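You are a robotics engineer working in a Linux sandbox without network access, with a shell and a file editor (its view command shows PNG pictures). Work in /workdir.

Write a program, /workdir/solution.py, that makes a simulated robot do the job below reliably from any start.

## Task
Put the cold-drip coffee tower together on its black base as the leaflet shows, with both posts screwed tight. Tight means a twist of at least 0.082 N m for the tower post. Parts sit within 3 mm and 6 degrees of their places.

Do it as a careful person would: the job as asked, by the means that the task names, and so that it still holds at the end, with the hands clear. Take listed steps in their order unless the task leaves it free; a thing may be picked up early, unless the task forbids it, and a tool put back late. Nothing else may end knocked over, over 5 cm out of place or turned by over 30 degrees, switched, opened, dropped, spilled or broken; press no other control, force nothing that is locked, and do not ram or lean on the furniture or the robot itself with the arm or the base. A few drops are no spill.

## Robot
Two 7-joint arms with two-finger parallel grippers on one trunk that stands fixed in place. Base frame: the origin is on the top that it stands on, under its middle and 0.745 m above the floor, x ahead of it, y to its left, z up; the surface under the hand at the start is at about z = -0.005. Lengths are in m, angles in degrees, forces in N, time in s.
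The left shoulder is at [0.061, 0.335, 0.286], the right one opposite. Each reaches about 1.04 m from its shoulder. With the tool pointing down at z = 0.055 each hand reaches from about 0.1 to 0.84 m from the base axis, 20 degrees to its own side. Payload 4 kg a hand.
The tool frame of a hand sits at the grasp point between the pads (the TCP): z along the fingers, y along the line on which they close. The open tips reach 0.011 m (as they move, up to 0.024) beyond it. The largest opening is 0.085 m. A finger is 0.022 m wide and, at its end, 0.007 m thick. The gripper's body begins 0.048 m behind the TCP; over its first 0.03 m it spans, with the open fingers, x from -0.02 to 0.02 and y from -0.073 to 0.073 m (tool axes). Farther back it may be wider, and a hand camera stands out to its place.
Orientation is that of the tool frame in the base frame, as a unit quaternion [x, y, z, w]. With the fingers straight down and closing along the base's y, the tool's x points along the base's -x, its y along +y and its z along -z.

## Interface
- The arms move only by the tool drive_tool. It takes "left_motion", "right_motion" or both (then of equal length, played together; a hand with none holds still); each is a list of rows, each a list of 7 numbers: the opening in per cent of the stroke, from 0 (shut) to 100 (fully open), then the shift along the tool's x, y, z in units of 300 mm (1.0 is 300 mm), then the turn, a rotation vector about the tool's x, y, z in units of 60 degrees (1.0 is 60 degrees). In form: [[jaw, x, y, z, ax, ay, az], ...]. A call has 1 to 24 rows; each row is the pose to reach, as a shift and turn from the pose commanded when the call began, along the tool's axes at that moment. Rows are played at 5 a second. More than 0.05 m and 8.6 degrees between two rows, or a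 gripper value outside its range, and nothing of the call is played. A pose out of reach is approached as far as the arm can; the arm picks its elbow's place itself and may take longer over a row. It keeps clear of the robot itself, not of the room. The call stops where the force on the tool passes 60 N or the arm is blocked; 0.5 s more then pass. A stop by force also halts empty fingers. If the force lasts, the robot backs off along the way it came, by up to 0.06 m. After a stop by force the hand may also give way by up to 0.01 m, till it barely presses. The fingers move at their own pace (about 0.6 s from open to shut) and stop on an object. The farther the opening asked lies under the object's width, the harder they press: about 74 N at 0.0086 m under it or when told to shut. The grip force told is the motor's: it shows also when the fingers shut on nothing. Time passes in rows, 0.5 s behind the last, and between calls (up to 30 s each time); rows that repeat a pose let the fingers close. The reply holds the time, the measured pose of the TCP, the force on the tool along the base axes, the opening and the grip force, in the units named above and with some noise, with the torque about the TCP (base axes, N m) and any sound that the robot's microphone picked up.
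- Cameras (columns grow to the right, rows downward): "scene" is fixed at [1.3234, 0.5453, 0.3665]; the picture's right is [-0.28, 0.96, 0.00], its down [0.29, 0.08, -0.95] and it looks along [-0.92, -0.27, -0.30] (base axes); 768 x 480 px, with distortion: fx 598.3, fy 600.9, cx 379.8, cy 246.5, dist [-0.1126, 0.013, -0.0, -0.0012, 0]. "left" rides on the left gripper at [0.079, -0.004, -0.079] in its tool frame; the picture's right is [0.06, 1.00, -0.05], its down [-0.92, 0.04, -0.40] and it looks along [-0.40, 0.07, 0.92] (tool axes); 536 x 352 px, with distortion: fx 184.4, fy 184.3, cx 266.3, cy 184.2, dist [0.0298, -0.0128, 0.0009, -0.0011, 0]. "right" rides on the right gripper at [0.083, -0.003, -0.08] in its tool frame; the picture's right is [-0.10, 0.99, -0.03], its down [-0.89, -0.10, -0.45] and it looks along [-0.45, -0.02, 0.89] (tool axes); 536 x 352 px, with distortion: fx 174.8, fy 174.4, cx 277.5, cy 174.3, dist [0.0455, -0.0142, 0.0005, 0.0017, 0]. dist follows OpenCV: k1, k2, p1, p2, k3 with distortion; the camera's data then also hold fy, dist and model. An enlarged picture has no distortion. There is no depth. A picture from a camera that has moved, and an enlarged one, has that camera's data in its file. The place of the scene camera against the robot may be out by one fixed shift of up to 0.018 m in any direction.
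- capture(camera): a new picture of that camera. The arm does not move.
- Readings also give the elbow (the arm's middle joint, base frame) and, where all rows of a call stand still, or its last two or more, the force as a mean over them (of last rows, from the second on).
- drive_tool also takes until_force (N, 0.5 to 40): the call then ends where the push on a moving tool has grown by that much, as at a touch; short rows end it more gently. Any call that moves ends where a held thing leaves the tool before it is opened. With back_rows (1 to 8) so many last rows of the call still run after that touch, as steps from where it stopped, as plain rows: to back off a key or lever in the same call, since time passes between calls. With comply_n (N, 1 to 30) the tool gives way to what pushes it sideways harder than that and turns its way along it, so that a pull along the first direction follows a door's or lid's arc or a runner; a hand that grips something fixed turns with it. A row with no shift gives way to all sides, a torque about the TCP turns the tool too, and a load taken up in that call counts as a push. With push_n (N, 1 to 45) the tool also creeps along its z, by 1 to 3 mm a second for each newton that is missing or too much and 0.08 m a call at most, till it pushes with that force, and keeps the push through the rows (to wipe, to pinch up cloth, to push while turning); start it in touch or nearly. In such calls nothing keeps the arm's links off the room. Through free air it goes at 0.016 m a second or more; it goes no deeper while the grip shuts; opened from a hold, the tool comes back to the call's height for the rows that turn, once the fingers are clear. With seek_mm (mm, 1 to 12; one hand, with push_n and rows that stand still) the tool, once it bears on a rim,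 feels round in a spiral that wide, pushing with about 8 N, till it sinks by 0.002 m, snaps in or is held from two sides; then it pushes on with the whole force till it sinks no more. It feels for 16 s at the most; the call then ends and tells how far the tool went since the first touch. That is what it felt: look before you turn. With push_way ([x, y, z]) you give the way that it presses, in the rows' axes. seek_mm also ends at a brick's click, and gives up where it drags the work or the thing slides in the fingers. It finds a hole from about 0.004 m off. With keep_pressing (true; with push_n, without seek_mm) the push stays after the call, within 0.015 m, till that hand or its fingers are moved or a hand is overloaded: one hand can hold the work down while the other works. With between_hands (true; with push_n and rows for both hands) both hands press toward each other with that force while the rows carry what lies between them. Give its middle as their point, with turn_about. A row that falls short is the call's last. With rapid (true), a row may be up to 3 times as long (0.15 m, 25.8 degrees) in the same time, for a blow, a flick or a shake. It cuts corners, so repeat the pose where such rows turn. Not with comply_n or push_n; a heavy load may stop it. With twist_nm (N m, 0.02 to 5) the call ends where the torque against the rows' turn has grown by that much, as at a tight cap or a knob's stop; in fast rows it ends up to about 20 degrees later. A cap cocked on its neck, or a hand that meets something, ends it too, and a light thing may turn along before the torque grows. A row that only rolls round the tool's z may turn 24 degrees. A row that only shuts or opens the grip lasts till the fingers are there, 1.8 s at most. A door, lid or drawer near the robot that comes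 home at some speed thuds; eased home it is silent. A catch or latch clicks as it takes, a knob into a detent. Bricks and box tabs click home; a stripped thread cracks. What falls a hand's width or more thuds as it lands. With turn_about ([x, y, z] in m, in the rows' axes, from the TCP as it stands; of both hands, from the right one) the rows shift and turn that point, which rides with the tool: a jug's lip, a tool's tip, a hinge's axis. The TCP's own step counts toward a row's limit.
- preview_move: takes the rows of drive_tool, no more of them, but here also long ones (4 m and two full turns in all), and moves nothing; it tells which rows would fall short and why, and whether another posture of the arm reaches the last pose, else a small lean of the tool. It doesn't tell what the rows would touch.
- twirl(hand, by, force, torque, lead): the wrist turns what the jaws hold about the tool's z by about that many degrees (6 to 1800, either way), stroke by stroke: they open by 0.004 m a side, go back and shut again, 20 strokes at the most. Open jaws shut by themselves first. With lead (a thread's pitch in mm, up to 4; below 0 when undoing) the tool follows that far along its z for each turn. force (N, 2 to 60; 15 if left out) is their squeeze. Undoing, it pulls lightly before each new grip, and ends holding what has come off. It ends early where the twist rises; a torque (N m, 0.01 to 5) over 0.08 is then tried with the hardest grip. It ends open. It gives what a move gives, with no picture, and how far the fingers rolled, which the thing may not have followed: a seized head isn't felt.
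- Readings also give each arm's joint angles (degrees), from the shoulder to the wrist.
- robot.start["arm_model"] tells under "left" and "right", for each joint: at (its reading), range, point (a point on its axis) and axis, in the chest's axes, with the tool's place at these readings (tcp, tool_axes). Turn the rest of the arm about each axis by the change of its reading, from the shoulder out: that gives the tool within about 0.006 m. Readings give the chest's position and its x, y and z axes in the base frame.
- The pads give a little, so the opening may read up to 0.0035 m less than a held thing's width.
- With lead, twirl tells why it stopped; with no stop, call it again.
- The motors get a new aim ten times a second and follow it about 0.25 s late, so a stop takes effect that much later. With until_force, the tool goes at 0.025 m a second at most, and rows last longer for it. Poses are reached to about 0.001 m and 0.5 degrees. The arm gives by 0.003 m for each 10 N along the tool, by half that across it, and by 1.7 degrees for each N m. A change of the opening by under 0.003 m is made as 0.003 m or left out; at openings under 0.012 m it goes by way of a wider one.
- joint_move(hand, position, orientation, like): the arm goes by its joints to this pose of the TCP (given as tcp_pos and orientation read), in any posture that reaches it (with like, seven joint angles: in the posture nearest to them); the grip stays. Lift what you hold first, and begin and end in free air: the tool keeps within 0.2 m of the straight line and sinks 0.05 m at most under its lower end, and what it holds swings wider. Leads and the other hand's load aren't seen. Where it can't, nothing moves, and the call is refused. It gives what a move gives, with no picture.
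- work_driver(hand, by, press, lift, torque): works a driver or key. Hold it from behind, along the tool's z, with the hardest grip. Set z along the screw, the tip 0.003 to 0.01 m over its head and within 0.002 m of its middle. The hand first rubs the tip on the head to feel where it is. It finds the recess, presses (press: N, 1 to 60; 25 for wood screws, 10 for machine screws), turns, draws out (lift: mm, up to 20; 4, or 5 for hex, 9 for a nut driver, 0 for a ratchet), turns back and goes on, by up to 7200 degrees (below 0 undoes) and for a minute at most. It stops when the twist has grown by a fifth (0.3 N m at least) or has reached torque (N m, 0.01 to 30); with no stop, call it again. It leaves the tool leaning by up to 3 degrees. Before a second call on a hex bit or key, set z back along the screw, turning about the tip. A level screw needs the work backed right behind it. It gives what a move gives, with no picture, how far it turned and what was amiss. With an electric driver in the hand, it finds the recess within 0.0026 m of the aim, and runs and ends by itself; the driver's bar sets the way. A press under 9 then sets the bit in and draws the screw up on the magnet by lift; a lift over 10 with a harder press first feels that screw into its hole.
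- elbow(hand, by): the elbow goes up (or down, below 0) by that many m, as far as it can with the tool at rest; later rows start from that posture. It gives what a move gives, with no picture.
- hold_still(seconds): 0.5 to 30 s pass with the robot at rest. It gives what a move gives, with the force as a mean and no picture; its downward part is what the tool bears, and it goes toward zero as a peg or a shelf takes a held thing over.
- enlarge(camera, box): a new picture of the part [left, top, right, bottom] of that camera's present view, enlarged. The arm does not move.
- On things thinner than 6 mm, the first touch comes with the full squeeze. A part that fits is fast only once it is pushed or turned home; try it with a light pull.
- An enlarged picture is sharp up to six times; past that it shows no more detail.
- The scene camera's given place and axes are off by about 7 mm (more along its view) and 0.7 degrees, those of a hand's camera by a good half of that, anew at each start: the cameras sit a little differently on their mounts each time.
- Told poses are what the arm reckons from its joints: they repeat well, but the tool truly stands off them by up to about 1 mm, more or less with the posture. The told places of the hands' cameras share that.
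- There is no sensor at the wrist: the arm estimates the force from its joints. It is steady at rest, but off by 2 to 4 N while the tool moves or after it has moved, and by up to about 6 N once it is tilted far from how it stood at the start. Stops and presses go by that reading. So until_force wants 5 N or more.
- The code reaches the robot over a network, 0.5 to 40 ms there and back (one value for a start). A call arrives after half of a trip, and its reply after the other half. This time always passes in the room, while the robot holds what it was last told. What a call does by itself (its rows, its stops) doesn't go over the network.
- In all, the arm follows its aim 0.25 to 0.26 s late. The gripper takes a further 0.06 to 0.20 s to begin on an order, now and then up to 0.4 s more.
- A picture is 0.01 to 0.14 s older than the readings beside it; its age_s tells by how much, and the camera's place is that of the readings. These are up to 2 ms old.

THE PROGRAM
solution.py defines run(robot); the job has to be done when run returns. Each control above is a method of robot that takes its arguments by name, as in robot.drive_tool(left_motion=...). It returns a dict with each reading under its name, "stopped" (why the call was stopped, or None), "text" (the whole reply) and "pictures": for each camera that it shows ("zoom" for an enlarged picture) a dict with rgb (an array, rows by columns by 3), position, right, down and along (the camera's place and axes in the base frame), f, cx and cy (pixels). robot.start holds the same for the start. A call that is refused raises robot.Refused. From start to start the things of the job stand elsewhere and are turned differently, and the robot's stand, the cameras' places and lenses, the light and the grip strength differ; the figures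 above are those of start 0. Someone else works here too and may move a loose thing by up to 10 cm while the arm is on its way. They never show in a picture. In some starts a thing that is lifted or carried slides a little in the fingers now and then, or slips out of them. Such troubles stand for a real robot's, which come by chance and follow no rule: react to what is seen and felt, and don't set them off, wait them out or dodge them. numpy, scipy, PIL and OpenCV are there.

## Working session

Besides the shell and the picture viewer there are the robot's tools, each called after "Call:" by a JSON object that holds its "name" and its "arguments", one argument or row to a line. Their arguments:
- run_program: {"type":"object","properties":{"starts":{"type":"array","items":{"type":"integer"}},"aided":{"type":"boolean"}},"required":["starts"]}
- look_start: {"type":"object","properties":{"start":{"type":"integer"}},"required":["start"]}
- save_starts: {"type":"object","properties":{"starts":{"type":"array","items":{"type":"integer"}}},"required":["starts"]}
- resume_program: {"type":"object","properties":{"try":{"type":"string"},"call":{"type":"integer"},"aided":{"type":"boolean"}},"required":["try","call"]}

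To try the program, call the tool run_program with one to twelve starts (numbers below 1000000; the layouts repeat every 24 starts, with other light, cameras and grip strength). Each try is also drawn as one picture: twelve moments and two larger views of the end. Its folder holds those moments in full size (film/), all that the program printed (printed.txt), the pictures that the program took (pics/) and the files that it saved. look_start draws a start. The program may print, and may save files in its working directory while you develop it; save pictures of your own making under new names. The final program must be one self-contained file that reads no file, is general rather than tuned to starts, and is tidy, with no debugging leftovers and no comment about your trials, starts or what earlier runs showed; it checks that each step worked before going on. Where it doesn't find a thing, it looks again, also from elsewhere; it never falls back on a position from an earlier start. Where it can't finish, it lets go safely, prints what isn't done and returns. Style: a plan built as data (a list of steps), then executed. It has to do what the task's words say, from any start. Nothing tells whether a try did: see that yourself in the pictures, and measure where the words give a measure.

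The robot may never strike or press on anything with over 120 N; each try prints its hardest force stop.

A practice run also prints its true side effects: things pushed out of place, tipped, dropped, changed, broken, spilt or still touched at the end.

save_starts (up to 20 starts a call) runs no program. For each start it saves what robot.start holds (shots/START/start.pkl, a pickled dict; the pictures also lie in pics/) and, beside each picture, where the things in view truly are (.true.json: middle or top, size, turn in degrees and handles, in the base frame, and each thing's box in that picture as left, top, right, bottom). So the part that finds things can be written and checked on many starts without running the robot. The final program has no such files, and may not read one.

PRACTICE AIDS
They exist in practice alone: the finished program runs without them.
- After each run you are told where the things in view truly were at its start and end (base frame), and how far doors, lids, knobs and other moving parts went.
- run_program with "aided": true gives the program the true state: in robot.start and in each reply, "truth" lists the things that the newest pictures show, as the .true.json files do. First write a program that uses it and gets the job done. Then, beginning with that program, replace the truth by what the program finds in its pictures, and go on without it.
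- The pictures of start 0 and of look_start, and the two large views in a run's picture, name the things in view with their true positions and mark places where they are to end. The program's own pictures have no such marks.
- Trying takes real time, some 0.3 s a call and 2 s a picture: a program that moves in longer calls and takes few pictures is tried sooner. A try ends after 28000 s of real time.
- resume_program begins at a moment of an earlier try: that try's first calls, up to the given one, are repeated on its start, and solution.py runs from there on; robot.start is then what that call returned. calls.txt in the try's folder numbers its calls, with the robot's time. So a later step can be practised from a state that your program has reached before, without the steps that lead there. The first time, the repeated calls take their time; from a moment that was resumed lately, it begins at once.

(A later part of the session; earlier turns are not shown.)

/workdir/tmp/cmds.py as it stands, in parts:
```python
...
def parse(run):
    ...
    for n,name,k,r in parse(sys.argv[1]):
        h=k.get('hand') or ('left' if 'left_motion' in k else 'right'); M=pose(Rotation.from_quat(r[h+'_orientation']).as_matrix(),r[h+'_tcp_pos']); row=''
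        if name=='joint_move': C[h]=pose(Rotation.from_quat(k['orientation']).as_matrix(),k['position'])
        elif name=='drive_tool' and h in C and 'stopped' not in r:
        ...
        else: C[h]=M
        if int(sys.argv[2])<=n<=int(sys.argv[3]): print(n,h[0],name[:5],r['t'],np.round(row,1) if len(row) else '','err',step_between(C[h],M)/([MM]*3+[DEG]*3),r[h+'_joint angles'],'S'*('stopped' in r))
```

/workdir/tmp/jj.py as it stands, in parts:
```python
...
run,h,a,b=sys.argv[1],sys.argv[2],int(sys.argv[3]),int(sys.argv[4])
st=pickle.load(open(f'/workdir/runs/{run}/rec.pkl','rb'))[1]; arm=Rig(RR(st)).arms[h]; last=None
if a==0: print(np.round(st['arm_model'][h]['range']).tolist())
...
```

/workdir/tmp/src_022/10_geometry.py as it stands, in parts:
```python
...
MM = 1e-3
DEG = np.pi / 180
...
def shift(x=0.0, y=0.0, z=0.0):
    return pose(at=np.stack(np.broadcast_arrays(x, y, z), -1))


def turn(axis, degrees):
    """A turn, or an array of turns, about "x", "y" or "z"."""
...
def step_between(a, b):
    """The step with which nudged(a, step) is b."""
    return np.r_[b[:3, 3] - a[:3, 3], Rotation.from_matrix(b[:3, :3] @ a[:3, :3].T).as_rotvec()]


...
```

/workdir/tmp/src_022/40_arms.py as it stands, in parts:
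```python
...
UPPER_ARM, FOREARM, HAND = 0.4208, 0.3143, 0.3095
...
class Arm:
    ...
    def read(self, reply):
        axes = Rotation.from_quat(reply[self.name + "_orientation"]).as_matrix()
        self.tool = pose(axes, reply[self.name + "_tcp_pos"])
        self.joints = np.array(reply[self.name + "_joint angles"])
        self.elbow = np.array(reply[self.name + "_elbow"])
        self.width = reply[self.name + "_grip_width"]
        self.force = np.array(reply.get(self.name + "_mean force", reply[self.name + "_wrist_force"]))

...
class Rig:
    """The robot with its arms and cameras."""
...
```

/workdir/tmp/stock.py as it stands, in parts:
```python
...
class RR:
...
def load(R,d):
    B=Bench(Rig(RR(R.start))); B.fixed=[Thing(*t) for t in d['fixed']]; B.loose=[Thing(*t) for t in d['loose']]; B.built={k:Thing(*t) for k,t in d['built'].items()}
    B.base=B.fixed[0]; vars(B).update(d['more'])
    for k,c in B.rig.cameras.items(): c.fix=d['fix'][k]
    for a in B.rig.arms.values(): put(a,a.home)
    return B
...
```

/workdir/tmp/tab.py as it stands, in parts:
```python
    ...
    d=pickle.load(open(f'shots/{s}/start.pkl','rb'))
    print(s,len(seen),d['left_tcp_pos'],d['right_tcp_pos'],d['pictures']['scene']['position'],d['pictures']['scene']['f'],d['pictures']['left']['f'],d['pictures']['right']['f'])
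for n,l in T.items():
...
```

```bash
cd /workdir/tmp && cat > t9.py <<'E'
from cmds import *
from stock import *
for run in ('022_start19','022_start7','021_start16'):
    st=pickle.load(open(f'/workdir/runs/{run}/rec.pkl','rb'))[1]; rig=Rig(RR(st)); E={1:[],-1:[]}; prev=st; c=0
    for n,name,k,r in parse(run):
        if 'left_tcp_pos' not in r: continue
        for h,arm in rig.arms.items():
            arm.read(r); a,l,t,b,s,nod,roll=arm.joints
            for sg in E:
                T=(shift(*arm.shoulder) @ turn("z", -arm.sense * a) @ turn("y", l) @ shift(z=UPPER_ARM)@turn('z',sg*arm.sense*t) @ turn("y", b) @ shift(z=FOREARM) @ turn("z", arm.sense * s) @ turn("y", nod) @ shift(z=HAND) @ turn("z", arm.sense * roll + 180))
                E[sg].append(abs(step_between(T,arm.tool))/([MM]*3+[DEG]*3))
        if name=='joint_move' and c<5:
            c+=1; h=k['hand']; print(n,'dt %.1f'%(r['t']-prev['t']),np.round(np.subtract(r[h+'_joint angles'],prev[h+'_joint angles'])),'left',np.round(np.subtract(r[h+'_joint angles'],k['like'])),np.round((np.array(r[h+'_tcp_pos'])-k['position'])/MM,1))
        prev=r
    print({s:np.max(e,0) for s,e in E.items()})
E
python t9.py; grep -A1 -m1 "joint_move" ../runs/022_start19/replies.txt | tail -1 | tr '|' '\n' | grep -vE "left_|right_|chest"
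```

```text
3 dt 8.2 [-167.   32.  -71.  -15.  -25.    1. -143.] left [ 2.  0.  3. -0. -0.  0.  0.] [ 0.  -0.1  0. ]
4 dt 8.1 [ -70.  -17.   24.   13.   -8.    2. -147.] left [ 4. -0.  5.  0. -1.  0.  1.] [-0.2 -0.2 -0.2]
110 dt 3.4 [-51.  -2. -60.  -2.   7.  -0.  -9.] left [-0.  0.  0. -0.  0.  0.  0.] [ 0.   0.4 -0.3]
177 dt 2.2 [-26.   0. -29.  -1.   3.   0.  -3.] left [ 2. -0.  3.  0. -0. -0.  1.] [-0.3 -0.3 -0.2]
{1: array([12.6 , 19.26, 10.62,  0.17,  0.16,  0.14]), -1: array([ 624.66, 1011.98,  404.72,  129.04,   91.29,  150.47])}
3 dt 8.4 [ -55.  -10.   33.    3.   -8.    5. -153.] left [ 3. -0.  4. -0. -0.  0.  1.] [0.2 0.2 0.2]
4 dt 8.7 [ -34.   -5.   46.   -5.   -8.    7. -159.] left [ 3. -0.  4.  0. -1. -0.  1.] [ 0.1  0.4 -0.2]
59 dt 2.2 [-27.  -0. -31.  -1.   3.  -0.  -4.] left [ 1.  0.  1. -0. -0.  0.  1.] [0.  0.1 0.1]
106 dt 2.9 [-42.  -0. -48.  -2.   5.   0.  -6.] left [ 1.  0.  2. -0. -0.  0.  1.] [ 0.3  0.1 -0.3]
231 dt 2.7 [-34.  -0. -39.  -1.   4.   0.  -5.] left [ 3.  0.  3. -0. -0.  0.  0.] [ 0.5 -0.2  0.2]
{1: array([10.54,  9.57,  9.75,  0.19,  0.18,  0.18]), -1: array([555.81, 801.37, 251.35, 110.04,  53.98, 115.6 ])}
3 dt 8.3 [ -53.  -10.   34.    2.   -9.    5. -153.] left [ 2. -0.  2.  0. -0. -0.  0.] [-0.3  0.1 -0.3]
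4 dt 8.3 [ -29.  -23.   63.    6.  -26.   -1. -151.] left [-4.  0. -5. -0.  0. -0. -0.] [0.3 0.1 0.1]
57 dt 2.4 [-30.   0. -35.  -1.   3.  -0.  -4.] left [ 1. -0.  1.  0.  0. -0.  1.] [-0.3  0.5  0.1]
106 dt 3.2 [-38.  -1. -44.  -1.   5.  -0.  -6.] left [ 4. -0.  5.  0. -1. -0.  1.] [ 0.  -0.5 -0.1]
244 dt 3.4 [-27.  -0. -32.  -1.   3.  -0.  -4.] left [ 4.  0.  5. -0. -1.  0.  1.] [-0.2  0.2  0.3]
{1: array([12.75,  9.18,  7.79,  0.2 ,  0.19,  0.23]), -1: array([555.1 , 812.58, 231.44,  90.2 ,  51.52, 119.35])}
    t: 9.6 
```

```bash
cd /workdir && wc -l src/* && cat src/10_geometry* src/27_plan* src/40_arms*
```

```text
   106 src/10_geometry.py
   225 src/20_shapes.py
    52 src/25_kit.py
    28 src/27_plan.py
   319 src/30_vision.py
   313 src/40_arms.py
   110 src/50_routes.py
   410 src/60_bench.py
   112 src/70_grasps.py
   372 src/80_build.py
    14 src/90_run.py
  2061 total
"""Builds the cold-drip coffee tower on its base, in the order of the leaflet.

The hands' cameras survey the bench and are calibrated on the base.  Things are
found and measured by fitting outlines of their shapes to edges in the
pictures.  PLAN lists the steps; each one picks a part, measures it in the
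fingers, sets it on its seat under a force guard and checks how it sits.

Poses are 4 x 4 matrices in the robot's base frame.  Lengths are in metres,
except in the tables of shapes, which are in millimetres.
"""
import contextlib
import itertools
from collections import Counter, namedtuple

import cv2
import numpy as np
from scipy import ndimage
from scipy.spatial.distance import cdist
from scipy.spatial.transform import Rotation

MM = 1e-3
DEG = np.pi / 180
UP = np.array([0.0, 0.0, 1.0])


class Trouble(Exception):
    """A step has not worked out."""


# ---------------------------------------------------------------- geometry

def norm(v):
    return np.linalg.norm(v, axis=-1)


def unit(v):
    return v / np.maximum(norm(v), 1e-12)[..., None]


def dot(a, b):
    return np.einsum("...i,...i->...", a, b)


def angle(a, b):
    """The angle between two directions, in degrees."""
    return np.arccos(np.clip(dot(unit(a), unit(b)), -1, 1)) / DEG


def pose(axes=np.eye(3), at=(0, 0, 0)):
    shape = np.broadcast_shapes(np.shape(axes)[:-2], np.shape(at)[:-1])
    out = np.zeros(shape + (4, 4))
    out[..., :3, :3], out[..., :3, 3], out[..., 3, 3] = axes, at, 1
    return out


def shift(x=0.0, y=0.0, z=0.0):
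    return pose(at=np.stack(np.broadcast_arrays(x, y, z), -1))


def turn(axis, degrees):
    """A turn, or an array of turns, about "x", "y" or "z"."""
    i, j = {"x": (1, 2), "y": (2, 0), "z": (0, 1)}[axis]
    a = np.asarray(degrees) * DEG
    out = np.tile(np.eye(4), a.shape + (1, 1))
    out[..., i, i] = out[..., j, j] = np.cos(a)
    out[..., j, i], out[..., i, j] = np.sin(a), -np.sin(a)
    return out


def inv(p):
    return np.linalg.inv(p)


def apply(p, points):
    """Points given in the pose (or poses) p, in the outer frame."""
    return points @ np.swapaxes(p[..., :3, :3], -1, -2) + p[..., None, :3, 3]


def within(p, points):
    """Points of the outer frame, as seen from the pose p."""
    return (points - p[:3, 3]) @ p[:3, :3]


def nudged(p, step):
    """The pose shifted by step[:3] and turned about its origin by step[3:]."""
    return pose(Rotation.from_rotvec(step[3:]).as_matrix() @ p[:3, :3], p[:3, 3] + step[:3])


def step_between(a, b):
    """The step with which nudged(a, step) is b."""
    return np.r_[b[:3, 3] - a[:3, 3], Rotation.from_matrix(b[:3, :3] @ a[:3, :3].T).as_rotvec()]


def line(a, b, stride):
    """Poses that lead from a to b, no more than stride and 8 degrees apart."""
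    step = step_between(a, b)
    count = int(max(norm(step[:3]) / stride, norm(step[3:]) / (8 * DEG))) + 1
    return np.array([nudged(a, step * k / count) for k in range(1, count + 1)])


def aligned(p, axis):
    """The pose turned by the least that lays its z along axis."""
    way = unit(np.cross(p[:3, 2], axis) + 1e-9 * p[:3, 0])
    return nudged(p, np.r_[0, 0, 0, way * angle(p[:3, 2], axis) * DEG])


# -------------------------------------------------------------------- plan

# The builder's action on a part, whose place is (x, y, z) on the base and is found by the
# guides.  On its way down it passes rims at these heights, and may be let go so far short.
Step = namedtuple("Step", "action name kind x y z guides rims short", defaults=[(0,)])
POSTS = ("first post", "second post")
PLAN = [
    Step("put", "first post", "post", -POST_X, POST_Y, 5, ["base"], [9.3]),
    Step("tighten", "first post", "post", -POST_X, POST_Y, 0, ["base"], [0]),
    Step("put", "second post", "post", POST_X, POST_Y, 5, ["base"], [9.3]),
    Step("tighten", "second post", "post", POST_X, POST_Y, 0, ["base"], [0]),
    Step("put", "cork pad", "cork pad", 0, POST_Y, 0, ["base"], [4]),
    Step("put", "tamper", "tamper", TAMPER_X, TAMPER_Y, 0, ["base"], [5]),
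    Step("put", "carafe", "carafe", 0, POST_Y, 14, ["base", "cork pad"], [0]),
    Step("put", "funnel", "funnel", 0, POST_Y, 74, ["carafe"], [8]),
    Step("put", "dark shelf", "dark shelf", 0, POST_Y, 115, POSTS, [141, 115], (0, 4, 8, 16, 32)),
    Step("put", "cup", "cup", 0, POST_Y, 107.7, ["dark shelf"], [15.3]),
    Step("put", "basket", "basket", 0, POST_Y, 133.7, ["cup"], [40]),
    Step("put", "spreader", "spreader", 0, POST_Y, 177.7, ["basket"], [8]),
    Step("put", "pale shelf", "pale shelf", 0, POST_Y, 230, POSTS, [26]),
    Step("put", "valve", "valve", 0, POST_Y, 208, ["pale shelf"], [30, 8]),
    Step("put", "first knob", "knob", -POST_X, POST_Y, 238, ["first post", "pale shelf"], [18]),
    Step("put", "second knob", "knob", POST_X, POST_Y, 238, ["second post", "pale shelf"], [18]),
    Step("put", "flask", "flask", 0, POST_Y, 241, ["valve"], [17]),
    Step("put", "lid", "lid", 0, POST_Y, 318, ["flask"], [8]),
]


# ----------------------------------------------------------------- cameras

class Camera:
    """One of the robot's cameras; fix corrects its told pose."""

    def __init__(self, rig, name):
        self.rig, self.name, self.lens = rig, name, rig.robot.start["pictures"][name]
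        self.arm = rig.arms.get(name)
        self.mount = (inv(self.arm.tool) if self.arm else np.eye(4)) @ told_pose(self.lens)
        self.size = np.array(self.lens["rgb"].shape[1::-1])
        self.fix = np.eye(4)
        self.doubt = [3] * 3 + [0.4] * 3 if self.arm else [12] * 3 + [0.7] * 3

    @property
    def pose(self):
        return (self.arm.tool if self.arm else np.eye(4)) @ self.mount @ self.fix

    def pixels(self, points, view=None):
        """Where points fall in the plain picture, with its distortion."""
        seen = within(self.pose if view is None else view, points)
        flat = seen[:, :2] / np.maximum(seen[:, 2:], norm(seen[:, :2])[:, None] / 2)
        square, lens = dot(flat, flat)[:, None], self.lens
        bend = 1 + lens["dist"][0] * square + lens["dist"][1] * square ** 2
        return flat * bend * (lens["f"], lens["fy"]) + (lens["cx"], lens["cy"])

    def covers(self, points, view=None):
        pixels = self.pixels(points, view)
        return ((pixels > 0) & (pixels < self.size)).all(1)

    def _enlarge(self, middle, zoom):
        half = self.size / (2 * np.clip(zoom, 1.02, 6))
        middle = np.clip(middle, half, self.size - half)
        box = [int(round(v)) for v in np.r_[middle - half, middle + half]]
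        shot = self.rig.robot.enlarge(camera=self.name, box=box)["pictures"]["zoom"]
        if self.arm:
            self.arm.tool = told_pose(shot) @ inv(self.mount)
        return shot

    def blockers(self):
        spheres = np.vstack(COLUMNS + [arm.spheres() for arm in self.rig.arms.values()])
        return spheres[norm(spheres[:, :3] - self.pose[:3, 3]) > spheres[:, 3] + 15 * MM]

    def first_picture(self):
        """The picture from the start, freed of its distortion."""
        lens = self.lens
        bent, plain = (np.array([(lens["f"], 0, lens["cx"]), (0, fy, lens["cy"]), (0, 0, 1)])
                       for fy in (lens["fy"], lens["f"]))
        rgb = cv2.undistort(lens["rgb"], bent, np.array(lens["dist"]), None, plain)
        return Picture(self, dict(lens, rgb=rgb), self.blockers())

    def close_up(self, points, margin=8 * MM):
        """An enlarged picture of the points and a margin round them."""
        pixels = self.pixels((points + np.r_[np.eye(3), -np.eye(3)][:, None] * margin).reshape(-1, 3))
        low, high = np.clip([pixels.min(0), pixels.max(0)], 0, self.size)
        return Picture(self, self._enlarge((low + high) / 2, min(self.size / (high - low + 1))), self.blockers())

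    def mosaic(self, points, tiles=3):
        """One picture put together from the enlarged tiles that hold the points."""
        cells = (self.pixels(points[self.covers(points)]) / self.size * tiles).astype(int)
        cells, counts = np.unique(cells, axis=0, return_counts=True)
        shots = [self._enlarge((cell + 0.5) * self.size / tiles, 0.92 * tiles)
                 for cell in cells[counts > 0.015 * counts.sum()]] or [self._enlarge(self.size / 2, 1)]
        f = max(shot["f"] for shot in shots)
        spans = np.array([(np.array([(0, 0), shot["rgb"].shape[1::-1]]) - (shot["cx"], shot["cy"])) * f / shot["f"]
                          for shot in shots])
        low = spans[:, 0].min(0)
        size = [int(v) for v in spans[:, 1].max(0) - low]
        total = np.zeros(size[::-1] + [4], np.float32)
        for shot, span in zip(shots, spans):
            inner = np.pad(np.ones(np.subtract(shot["rgb"].shape[:2], 2), np.uint8), 1)
            fade = cv2.distanceTransform(inner, cv2.DIST_L1, 3)[..., None]
            total += cv2.warpAffine(np.dstack([shot["rgb"] * fade, fade]),
                                    np.c_[np.eye(2) * f / shot["f"], span[0] - low], size)
        rgb = np.round(total[..., :3] / np.maximum(total[..., 3:], 1e-3)).astype(np.uint8)
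        covered = ndimage.minimum_filter(total[..., 3] > 0, 11, mode="constant")
        return Picture(self, dict(shots[0], f=f, cx=-low[0], cy=-low[1], rgb=rgb, covered=covered), self.blockers())


# -------------------------------------------------------------------- arms

STROKE = 85 * MM
LEAST_MOVE = np.r_[[1.1 * MM] * 3, [0.55 * DEG] * 3]
UPPER_ARM, FOREARM, HAND = 0.4208, 0.3143, 0.3095


def chain(start, end, radius, count):
    """Spheres (x, y, z, radius) along a line."""
    centres = np.moveaxis(np.linspace(start, end, count), 0, -2)
    return np.concatenate([centres, np.full(centres.shape[:-1] + (1,), radius)], -1)


def carried(poses, spheres):
    """Spheres given in the pose or poses, in the outer frame."""
    centres = apply(poses, spheres[:, :3])
    return np.concatenate([centres, np.broadcast_to(spheres[:, 3:], centres.shape[:-1] + (1,))], -1)


COLUMNS = [chain((0, 0, 0), (0, 0, 0.1), 0.058, 4), chain((0, 0, 0.15), (-0.08, 0, 0.9), 0.035, 16),
           chain((0.06, 0.33, 0), (0.06, 0.33, 0.29), 0.055, 8),
           chain((0.06, -0.33, 0), (0.06, -0.33, 0.29), 0.055, 8)]


def finger_tip(width):
    """How far the tips stand beyond the TCP at this opening; the fingers swing on links."""
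    return np.sqrt((57 * MM) ** 2 - (width / 2 - 5.5 * MM) ** 2) - 32.4 * MM


def finger_spheres(width):
    gap, tip = width / MM / 2, finger_tip(width) / MM
    side = np.vstack([chain((x, gap + 3.5, tip - 3.5), (x, gap + 3.5, tip - 34), 3.5, 7) for x in (-7.5, -2.5, 2.5, 7.5)]
                     + [chain((x, gap + 10, tip - 10), (x, gap + 10, tip - 38), 3.5, 6) for x in (-6, 0, 6)])
    return np.vstack([side, side * (1, -1, 1, 1)]) * MM


def body_spheres(width, lens):
    """The hand behind its fingers; lens is its camera's pose in the tool frame."""
    gap, tip = width / MM / 2, finger_tip(width) / MM
    camera = lens[:3, 3] / MM - 21 * lens[:3, 2]
    rim = np.arange(18, 180, 36) * DEG
    side = np.vstack(
        [chain((x, gap + 16, tip - 47), (x, gap + 26, tip - 51), 7, 2) for x in (-7, 7)]
        + [chain((x, gap + 27, tip - 58), (x, 56 + 0.22 * gap, -66 - 0.52 * gap), 7, 4) for x in (-6, 6)]
        + [chain((0.65 * x, gap + 8, tip - 44), (x, 13, -80), 7, 6) for x in (-12.5, 0, 12.5)]
        + [chain((-5, y, -59), (5, y, -59), 10, 2) for y in (5, 15)]
        + [chain((x, 12, -155), (x, 34, -155), 14, 2) for x in (48, 66)]
        + [chain((x, 12, -93), (x, 12, -117), 8, 3) for x in (-37, -48)]
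        + [chain((0, 8, -80), (0, 27, -87), 16, 2), chain((-48, 0, -93), (-48, 0, -117), 8, 3),
           np.c_[28 * np.cos(rim), 28 * np.sin(rim), np.full(5, -113), np.full(5, 11)]])
    middle = [chain((0, 0, -140), (0, 0, -220), 40, 4), chain((0, 0, -260), (0, 0, -310), 52, 3),
              chain((40, 0, -124), camera, 7, 5), np.r_[camera, 20]]
    return np.vstack([side, side * (1, -1, 1, 1)] + middle) * MM


class Arm:
    """One arm: its newest readings, its kinematics and its plain moves."""

    def __init__(self, rig, name):
        self.rig, self.name = rig, name
        start = rig.robot.start
        model = start["arm_model"][name]
        self.shoulder = np.add(start["chest position"], np.multiply(model["point"][0], (1, 1, 0)))
        self.sense = -np.sign(model["axis"][0][2])
        side = np.sign(self.shoulder[1])
        self.home = shift(0.27, 0.62 * side, 0.4) @ turn("z", -120 * side) @ turn("y", 180)
        self.read(start)
        self.aim, self.opening, self.held = self.tool, min(self.width, STROKE), None

    def read(self, reply):
        axes = Rotation.from_quat(reply[self.name + "_orientation"]).as_matrix()
        self.tool = pose(axes, reply[self.name + "_tcp_pos"])
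        self.joints = np.array(reply[self.name + "_joint angles"])
        self.elbow = np.array(reply[self.name + "_elbow"])
        self.width = reply[self.name + "_grip_width"]
        self.force = np.array(reply.get(self.name + "_mean force", reply[self.name + "_wrist_force"]))

    @property
    def camera(self):
        return self.rig.cameras[self.name]

    @property
    def load(self):
        """The held thing, where it is now."""
        return self.held.at(self.tool @ self.held.pose)

    def posture(self, tools):
        """Joint angles with the elbow up, the elbow's place, and how many degrees are to spare."""
        wrist = tools[..., :3, 3] - HAND * tools[..., :3, 2] - self.shoulder
        heading, out = np.arctan2(wrist[..., 1], wrist[..., 0]) / DEG, norm(wrist[..., :2])
        fold = np.clip((dot(wrist, wrist) - UPPER_ARM ** 2 - FOREARM ** 2) / (2 * UPPER_ARM * FOREARM), -1, 1)
        bend = np.arccos(fold) / DEG
        lean = (np.arctan2(out, wrist[..., 2])
                - np.arctan2(FOREARM * np.sin(bend * DEG), UPPER_ARM + FOREARM * fold)) / DEG
        hand = turn("y", -lean - bend) @ turn("z", -heading) @ tools @ turn("z", 180)
        way = np.where(hand[..., 0, 2] < 0, -1, 1)
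        swivel = np.arctan2(way * hand[..., 1, 2], way * hand[..., 0, 2]) / DEG
        nod = way * np.arccos(np.clip(hand[..., 2, 2], -1, 1)) / DEG
        roll = np.arctan2(way * hand[..., 2, 1], -way * hand[..., 2, 0]) / DEG
        joints = np.stack([-self.sense * heading, lean, 0 * lean, bend, self.sense * swivel, nod, self.sense * roll], -1)
        spare = np.min([bend - 22, 141 - bend, 112 - abs(nod), 165 - abs(roll), 115 - abs(heading),
                        (out - 0.17) * 200], axis=0)
        elbow = self.shoulder + UPPER_ARM * (turn("z", heading) @ turn("y", lean))[..., :3, 2]
        return joints, elbow, spare

    def forward(self, joints):
        """The tool's poses for such joint angles as posture gives."""
        heading, lean, _, bend, swivel, nod, roll = np.moveaxis(joints, -1, 0)
        return (shift(*self.shoulder) @ turn("z", -self.sense * heading) @ turn("y", lean) @ shift(z=UPPER_ARM)
                @ turn("y", bend) @ shift(z=FOREARM) @ turn("z", self.sense * swivel) @ turn("y", nod)
                @ shift(z=HAND) @ turn("z", self.sense * roll + 180))

    def spheres(self, tools=None, width=None, held=None):
        """Spheres that fill the arm and what it holds, as it stands or at other poses."""
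        tools, elbows = (self.tool, self.elbow) if tools is None else (tools, self.posture(tools)[1])
        width = self.width if width is None else width
        hand = [finger_spheres(width), body_spheres(width, self.camera.mount @ self.camera.fix)]
        if held:
            hand.append(np.pad(held.skin(), ((0, 0), (0, 1))))
        wrists = tools[..., :3, 3] - HAND * tools[..., :3, 2]
        return np.concatenate([carried(tools, np.vstack(hand)), chain(wrists, elbows, 0.05, 7),
                               chain(elbows, (elbows + self.shoulder) / 2, 0.055, 4)], -2)

    def follow(self, poses, **options):
        """Go through the poses, one for each row; returns whether a touch has ended the move.

        Rows count from the commanded pose, which is not told; aim is an estimate of it.
        """
        jaw = float(np.clip(100 * self.opening / STROKE, 0, 100))
        units = np.r_[[0.3] * 3, [60 * DEG] * 3]
        for batch in np.array_split(poses, (len(poses) + 21) // 22):
            rows = [[jaw] + (step_between(np.eye(4), inv(self.aim) @ p) / units).tolist() for p in batch]
            stopped = self.rig.call("drive_tool", **{self.name + "_motion": rows}, **options)["stopped"]
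            short = not stopped and "push_n" not in options and self.falls_short(batch[-1])
            lag = np.clip(0.6 * step_between(self.tool, batch[-1]), -LEAST_MOVE / 3, LEAST_MOVE / 3)
            self.aim = self.tool if stopped else nudged(self.tool, lag)
            if self.held and self.width < self.opening + 2 * MM:
                self.held = None
                raise Trouble("it has slipped out of the fingers")
            if short:
                raise Trouble("the arm does not reach there")
            if stopped and "until_force" not in options:
                raise Trouble(f"the move was {stopped}")
            if stopped:
                return True
        return False

    def falls_short(self, target):
        """Whether the tool stays far from the target, even after a moment to catch up."""
        if norm(self.tool[:3, 3] - target[:3, 3]) > 15 * MM:
            self.rig.call("hold_still", seconds=1)
        return norm(self.tool[:3, 3] - target[:3, 3]) > 15 * MM

    def drive(self, target, stride=30 * MM, **options):
        """Go straight to a pose."""
        return self.follow(line(self.aim, target, stride), **options)

    def ease(self, target):
        """Go slowly to a pose through what should be free air."""
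        if self.drive(target, 5 * MM, until_force=9):
            raise Trouble("something is in the way")

    def lift(self, height):
        self.drive(shift(z=height) @ self.tool, 10 * MM)

    def settle(self, target, point, tolerance, twist):
        """Bring a point of the tool frame over where the target has it, and the heading within twist.

        The arm leaves out very short moves, so it steps aside and comes back.
        """
        force = self.force
        self.ease(target)
        for tries in range(30):
            if norm(self.force) > norm(force) + 14:
                raise Trouble("something is in the way")
            off = step_between(self.tool @ shift(*point), target @ shift(*point))
            excess = np.abs(off) / (tolerance, tolerance, MM, 0.5 * DEG, 0.5 * DEG, twist * DEG)
            if excess.max() < 1 + tries / 12:
                note("   settled", tries, np.round(off / ([MM] * 3 + [DEG] * 3), 2))
                return
            worst = excess == excess.max()
            goal = nudged(self.tool, off * worst)
            aside = nudged(goal, 2.2 * LEAST_MOVE * np.sign(off) * worst)
            self.follow([aside, aside, goal])
        raise Trouble("the hand does not settle")

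    def grip(self, opening):
        self.opening = opening
        self.follow([self.aim])

    def raise_elbow(self):
        """Bring the elbow back up to where posture has it, for it strays as the arm moves."""
        off = self.posture(self.tool)[1] - self.elbow
        if norm(off) > 70 * MM:
            with contextlib.suppress(Trouble):
                self.rig.call("elbow", hand=self.name, by=float(abs(off[2]) + 10 * MM))
            self.aim = self.tool
            note("   elbow", np.round(off / MM), np.round((self.posture(self.tool)[1] - self.elbow) / MM))

    def swing(self, tool):
        """Go to a pose by the joints, ending with the elbow up."""
        orientation = Rotation.from_matrix(tool[:3, :3]).as_quat().tolist()
        self.rig.call("joint_move", hand=self.name, position=tool[:3, 3].tolist(),
                      orientation=orientation, like=self.posture(tool)[0].tolist())
        self.aim = self.tool

    def twirl(self, **options):
        """Turn what the fingers hold; returns how far they rolled and whether the torque was reached."""
        reply = self.rig.call("twirl", hand=self.name, **options)
        self.aim, self.opening = self.tool, self.width
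        note("  twirl", reply.get("fingers rolled"), reply["stopped"], reply.get("heard"))
        return reply.get("fingers rolled", 0), "torque asked" in (reply["stopped"] or "")


class Rig:
    """The robot with its arms and cameras."""

    def __init__(self, robot):
        self.robot = robot
        self.arms = {name: Arm(self, name) for name in ("left", "right")}
        self.cameras = {name: Camera(self, name) for name in ("left", "right", "scene")}

    def other(self, arm):
        return self.arms["left" if arm.name == "right" else "right"]

    def call(self, control, **arguments):
        try:
            reply = getattr(self.robot, control)(**arguments)
        except self.robot.Refused as refusal:
            raise Trouble(f"{control} was refused: {refusal}") from None
        for arm in self.arms.values():
            arm.read(reply)
        return reply
```

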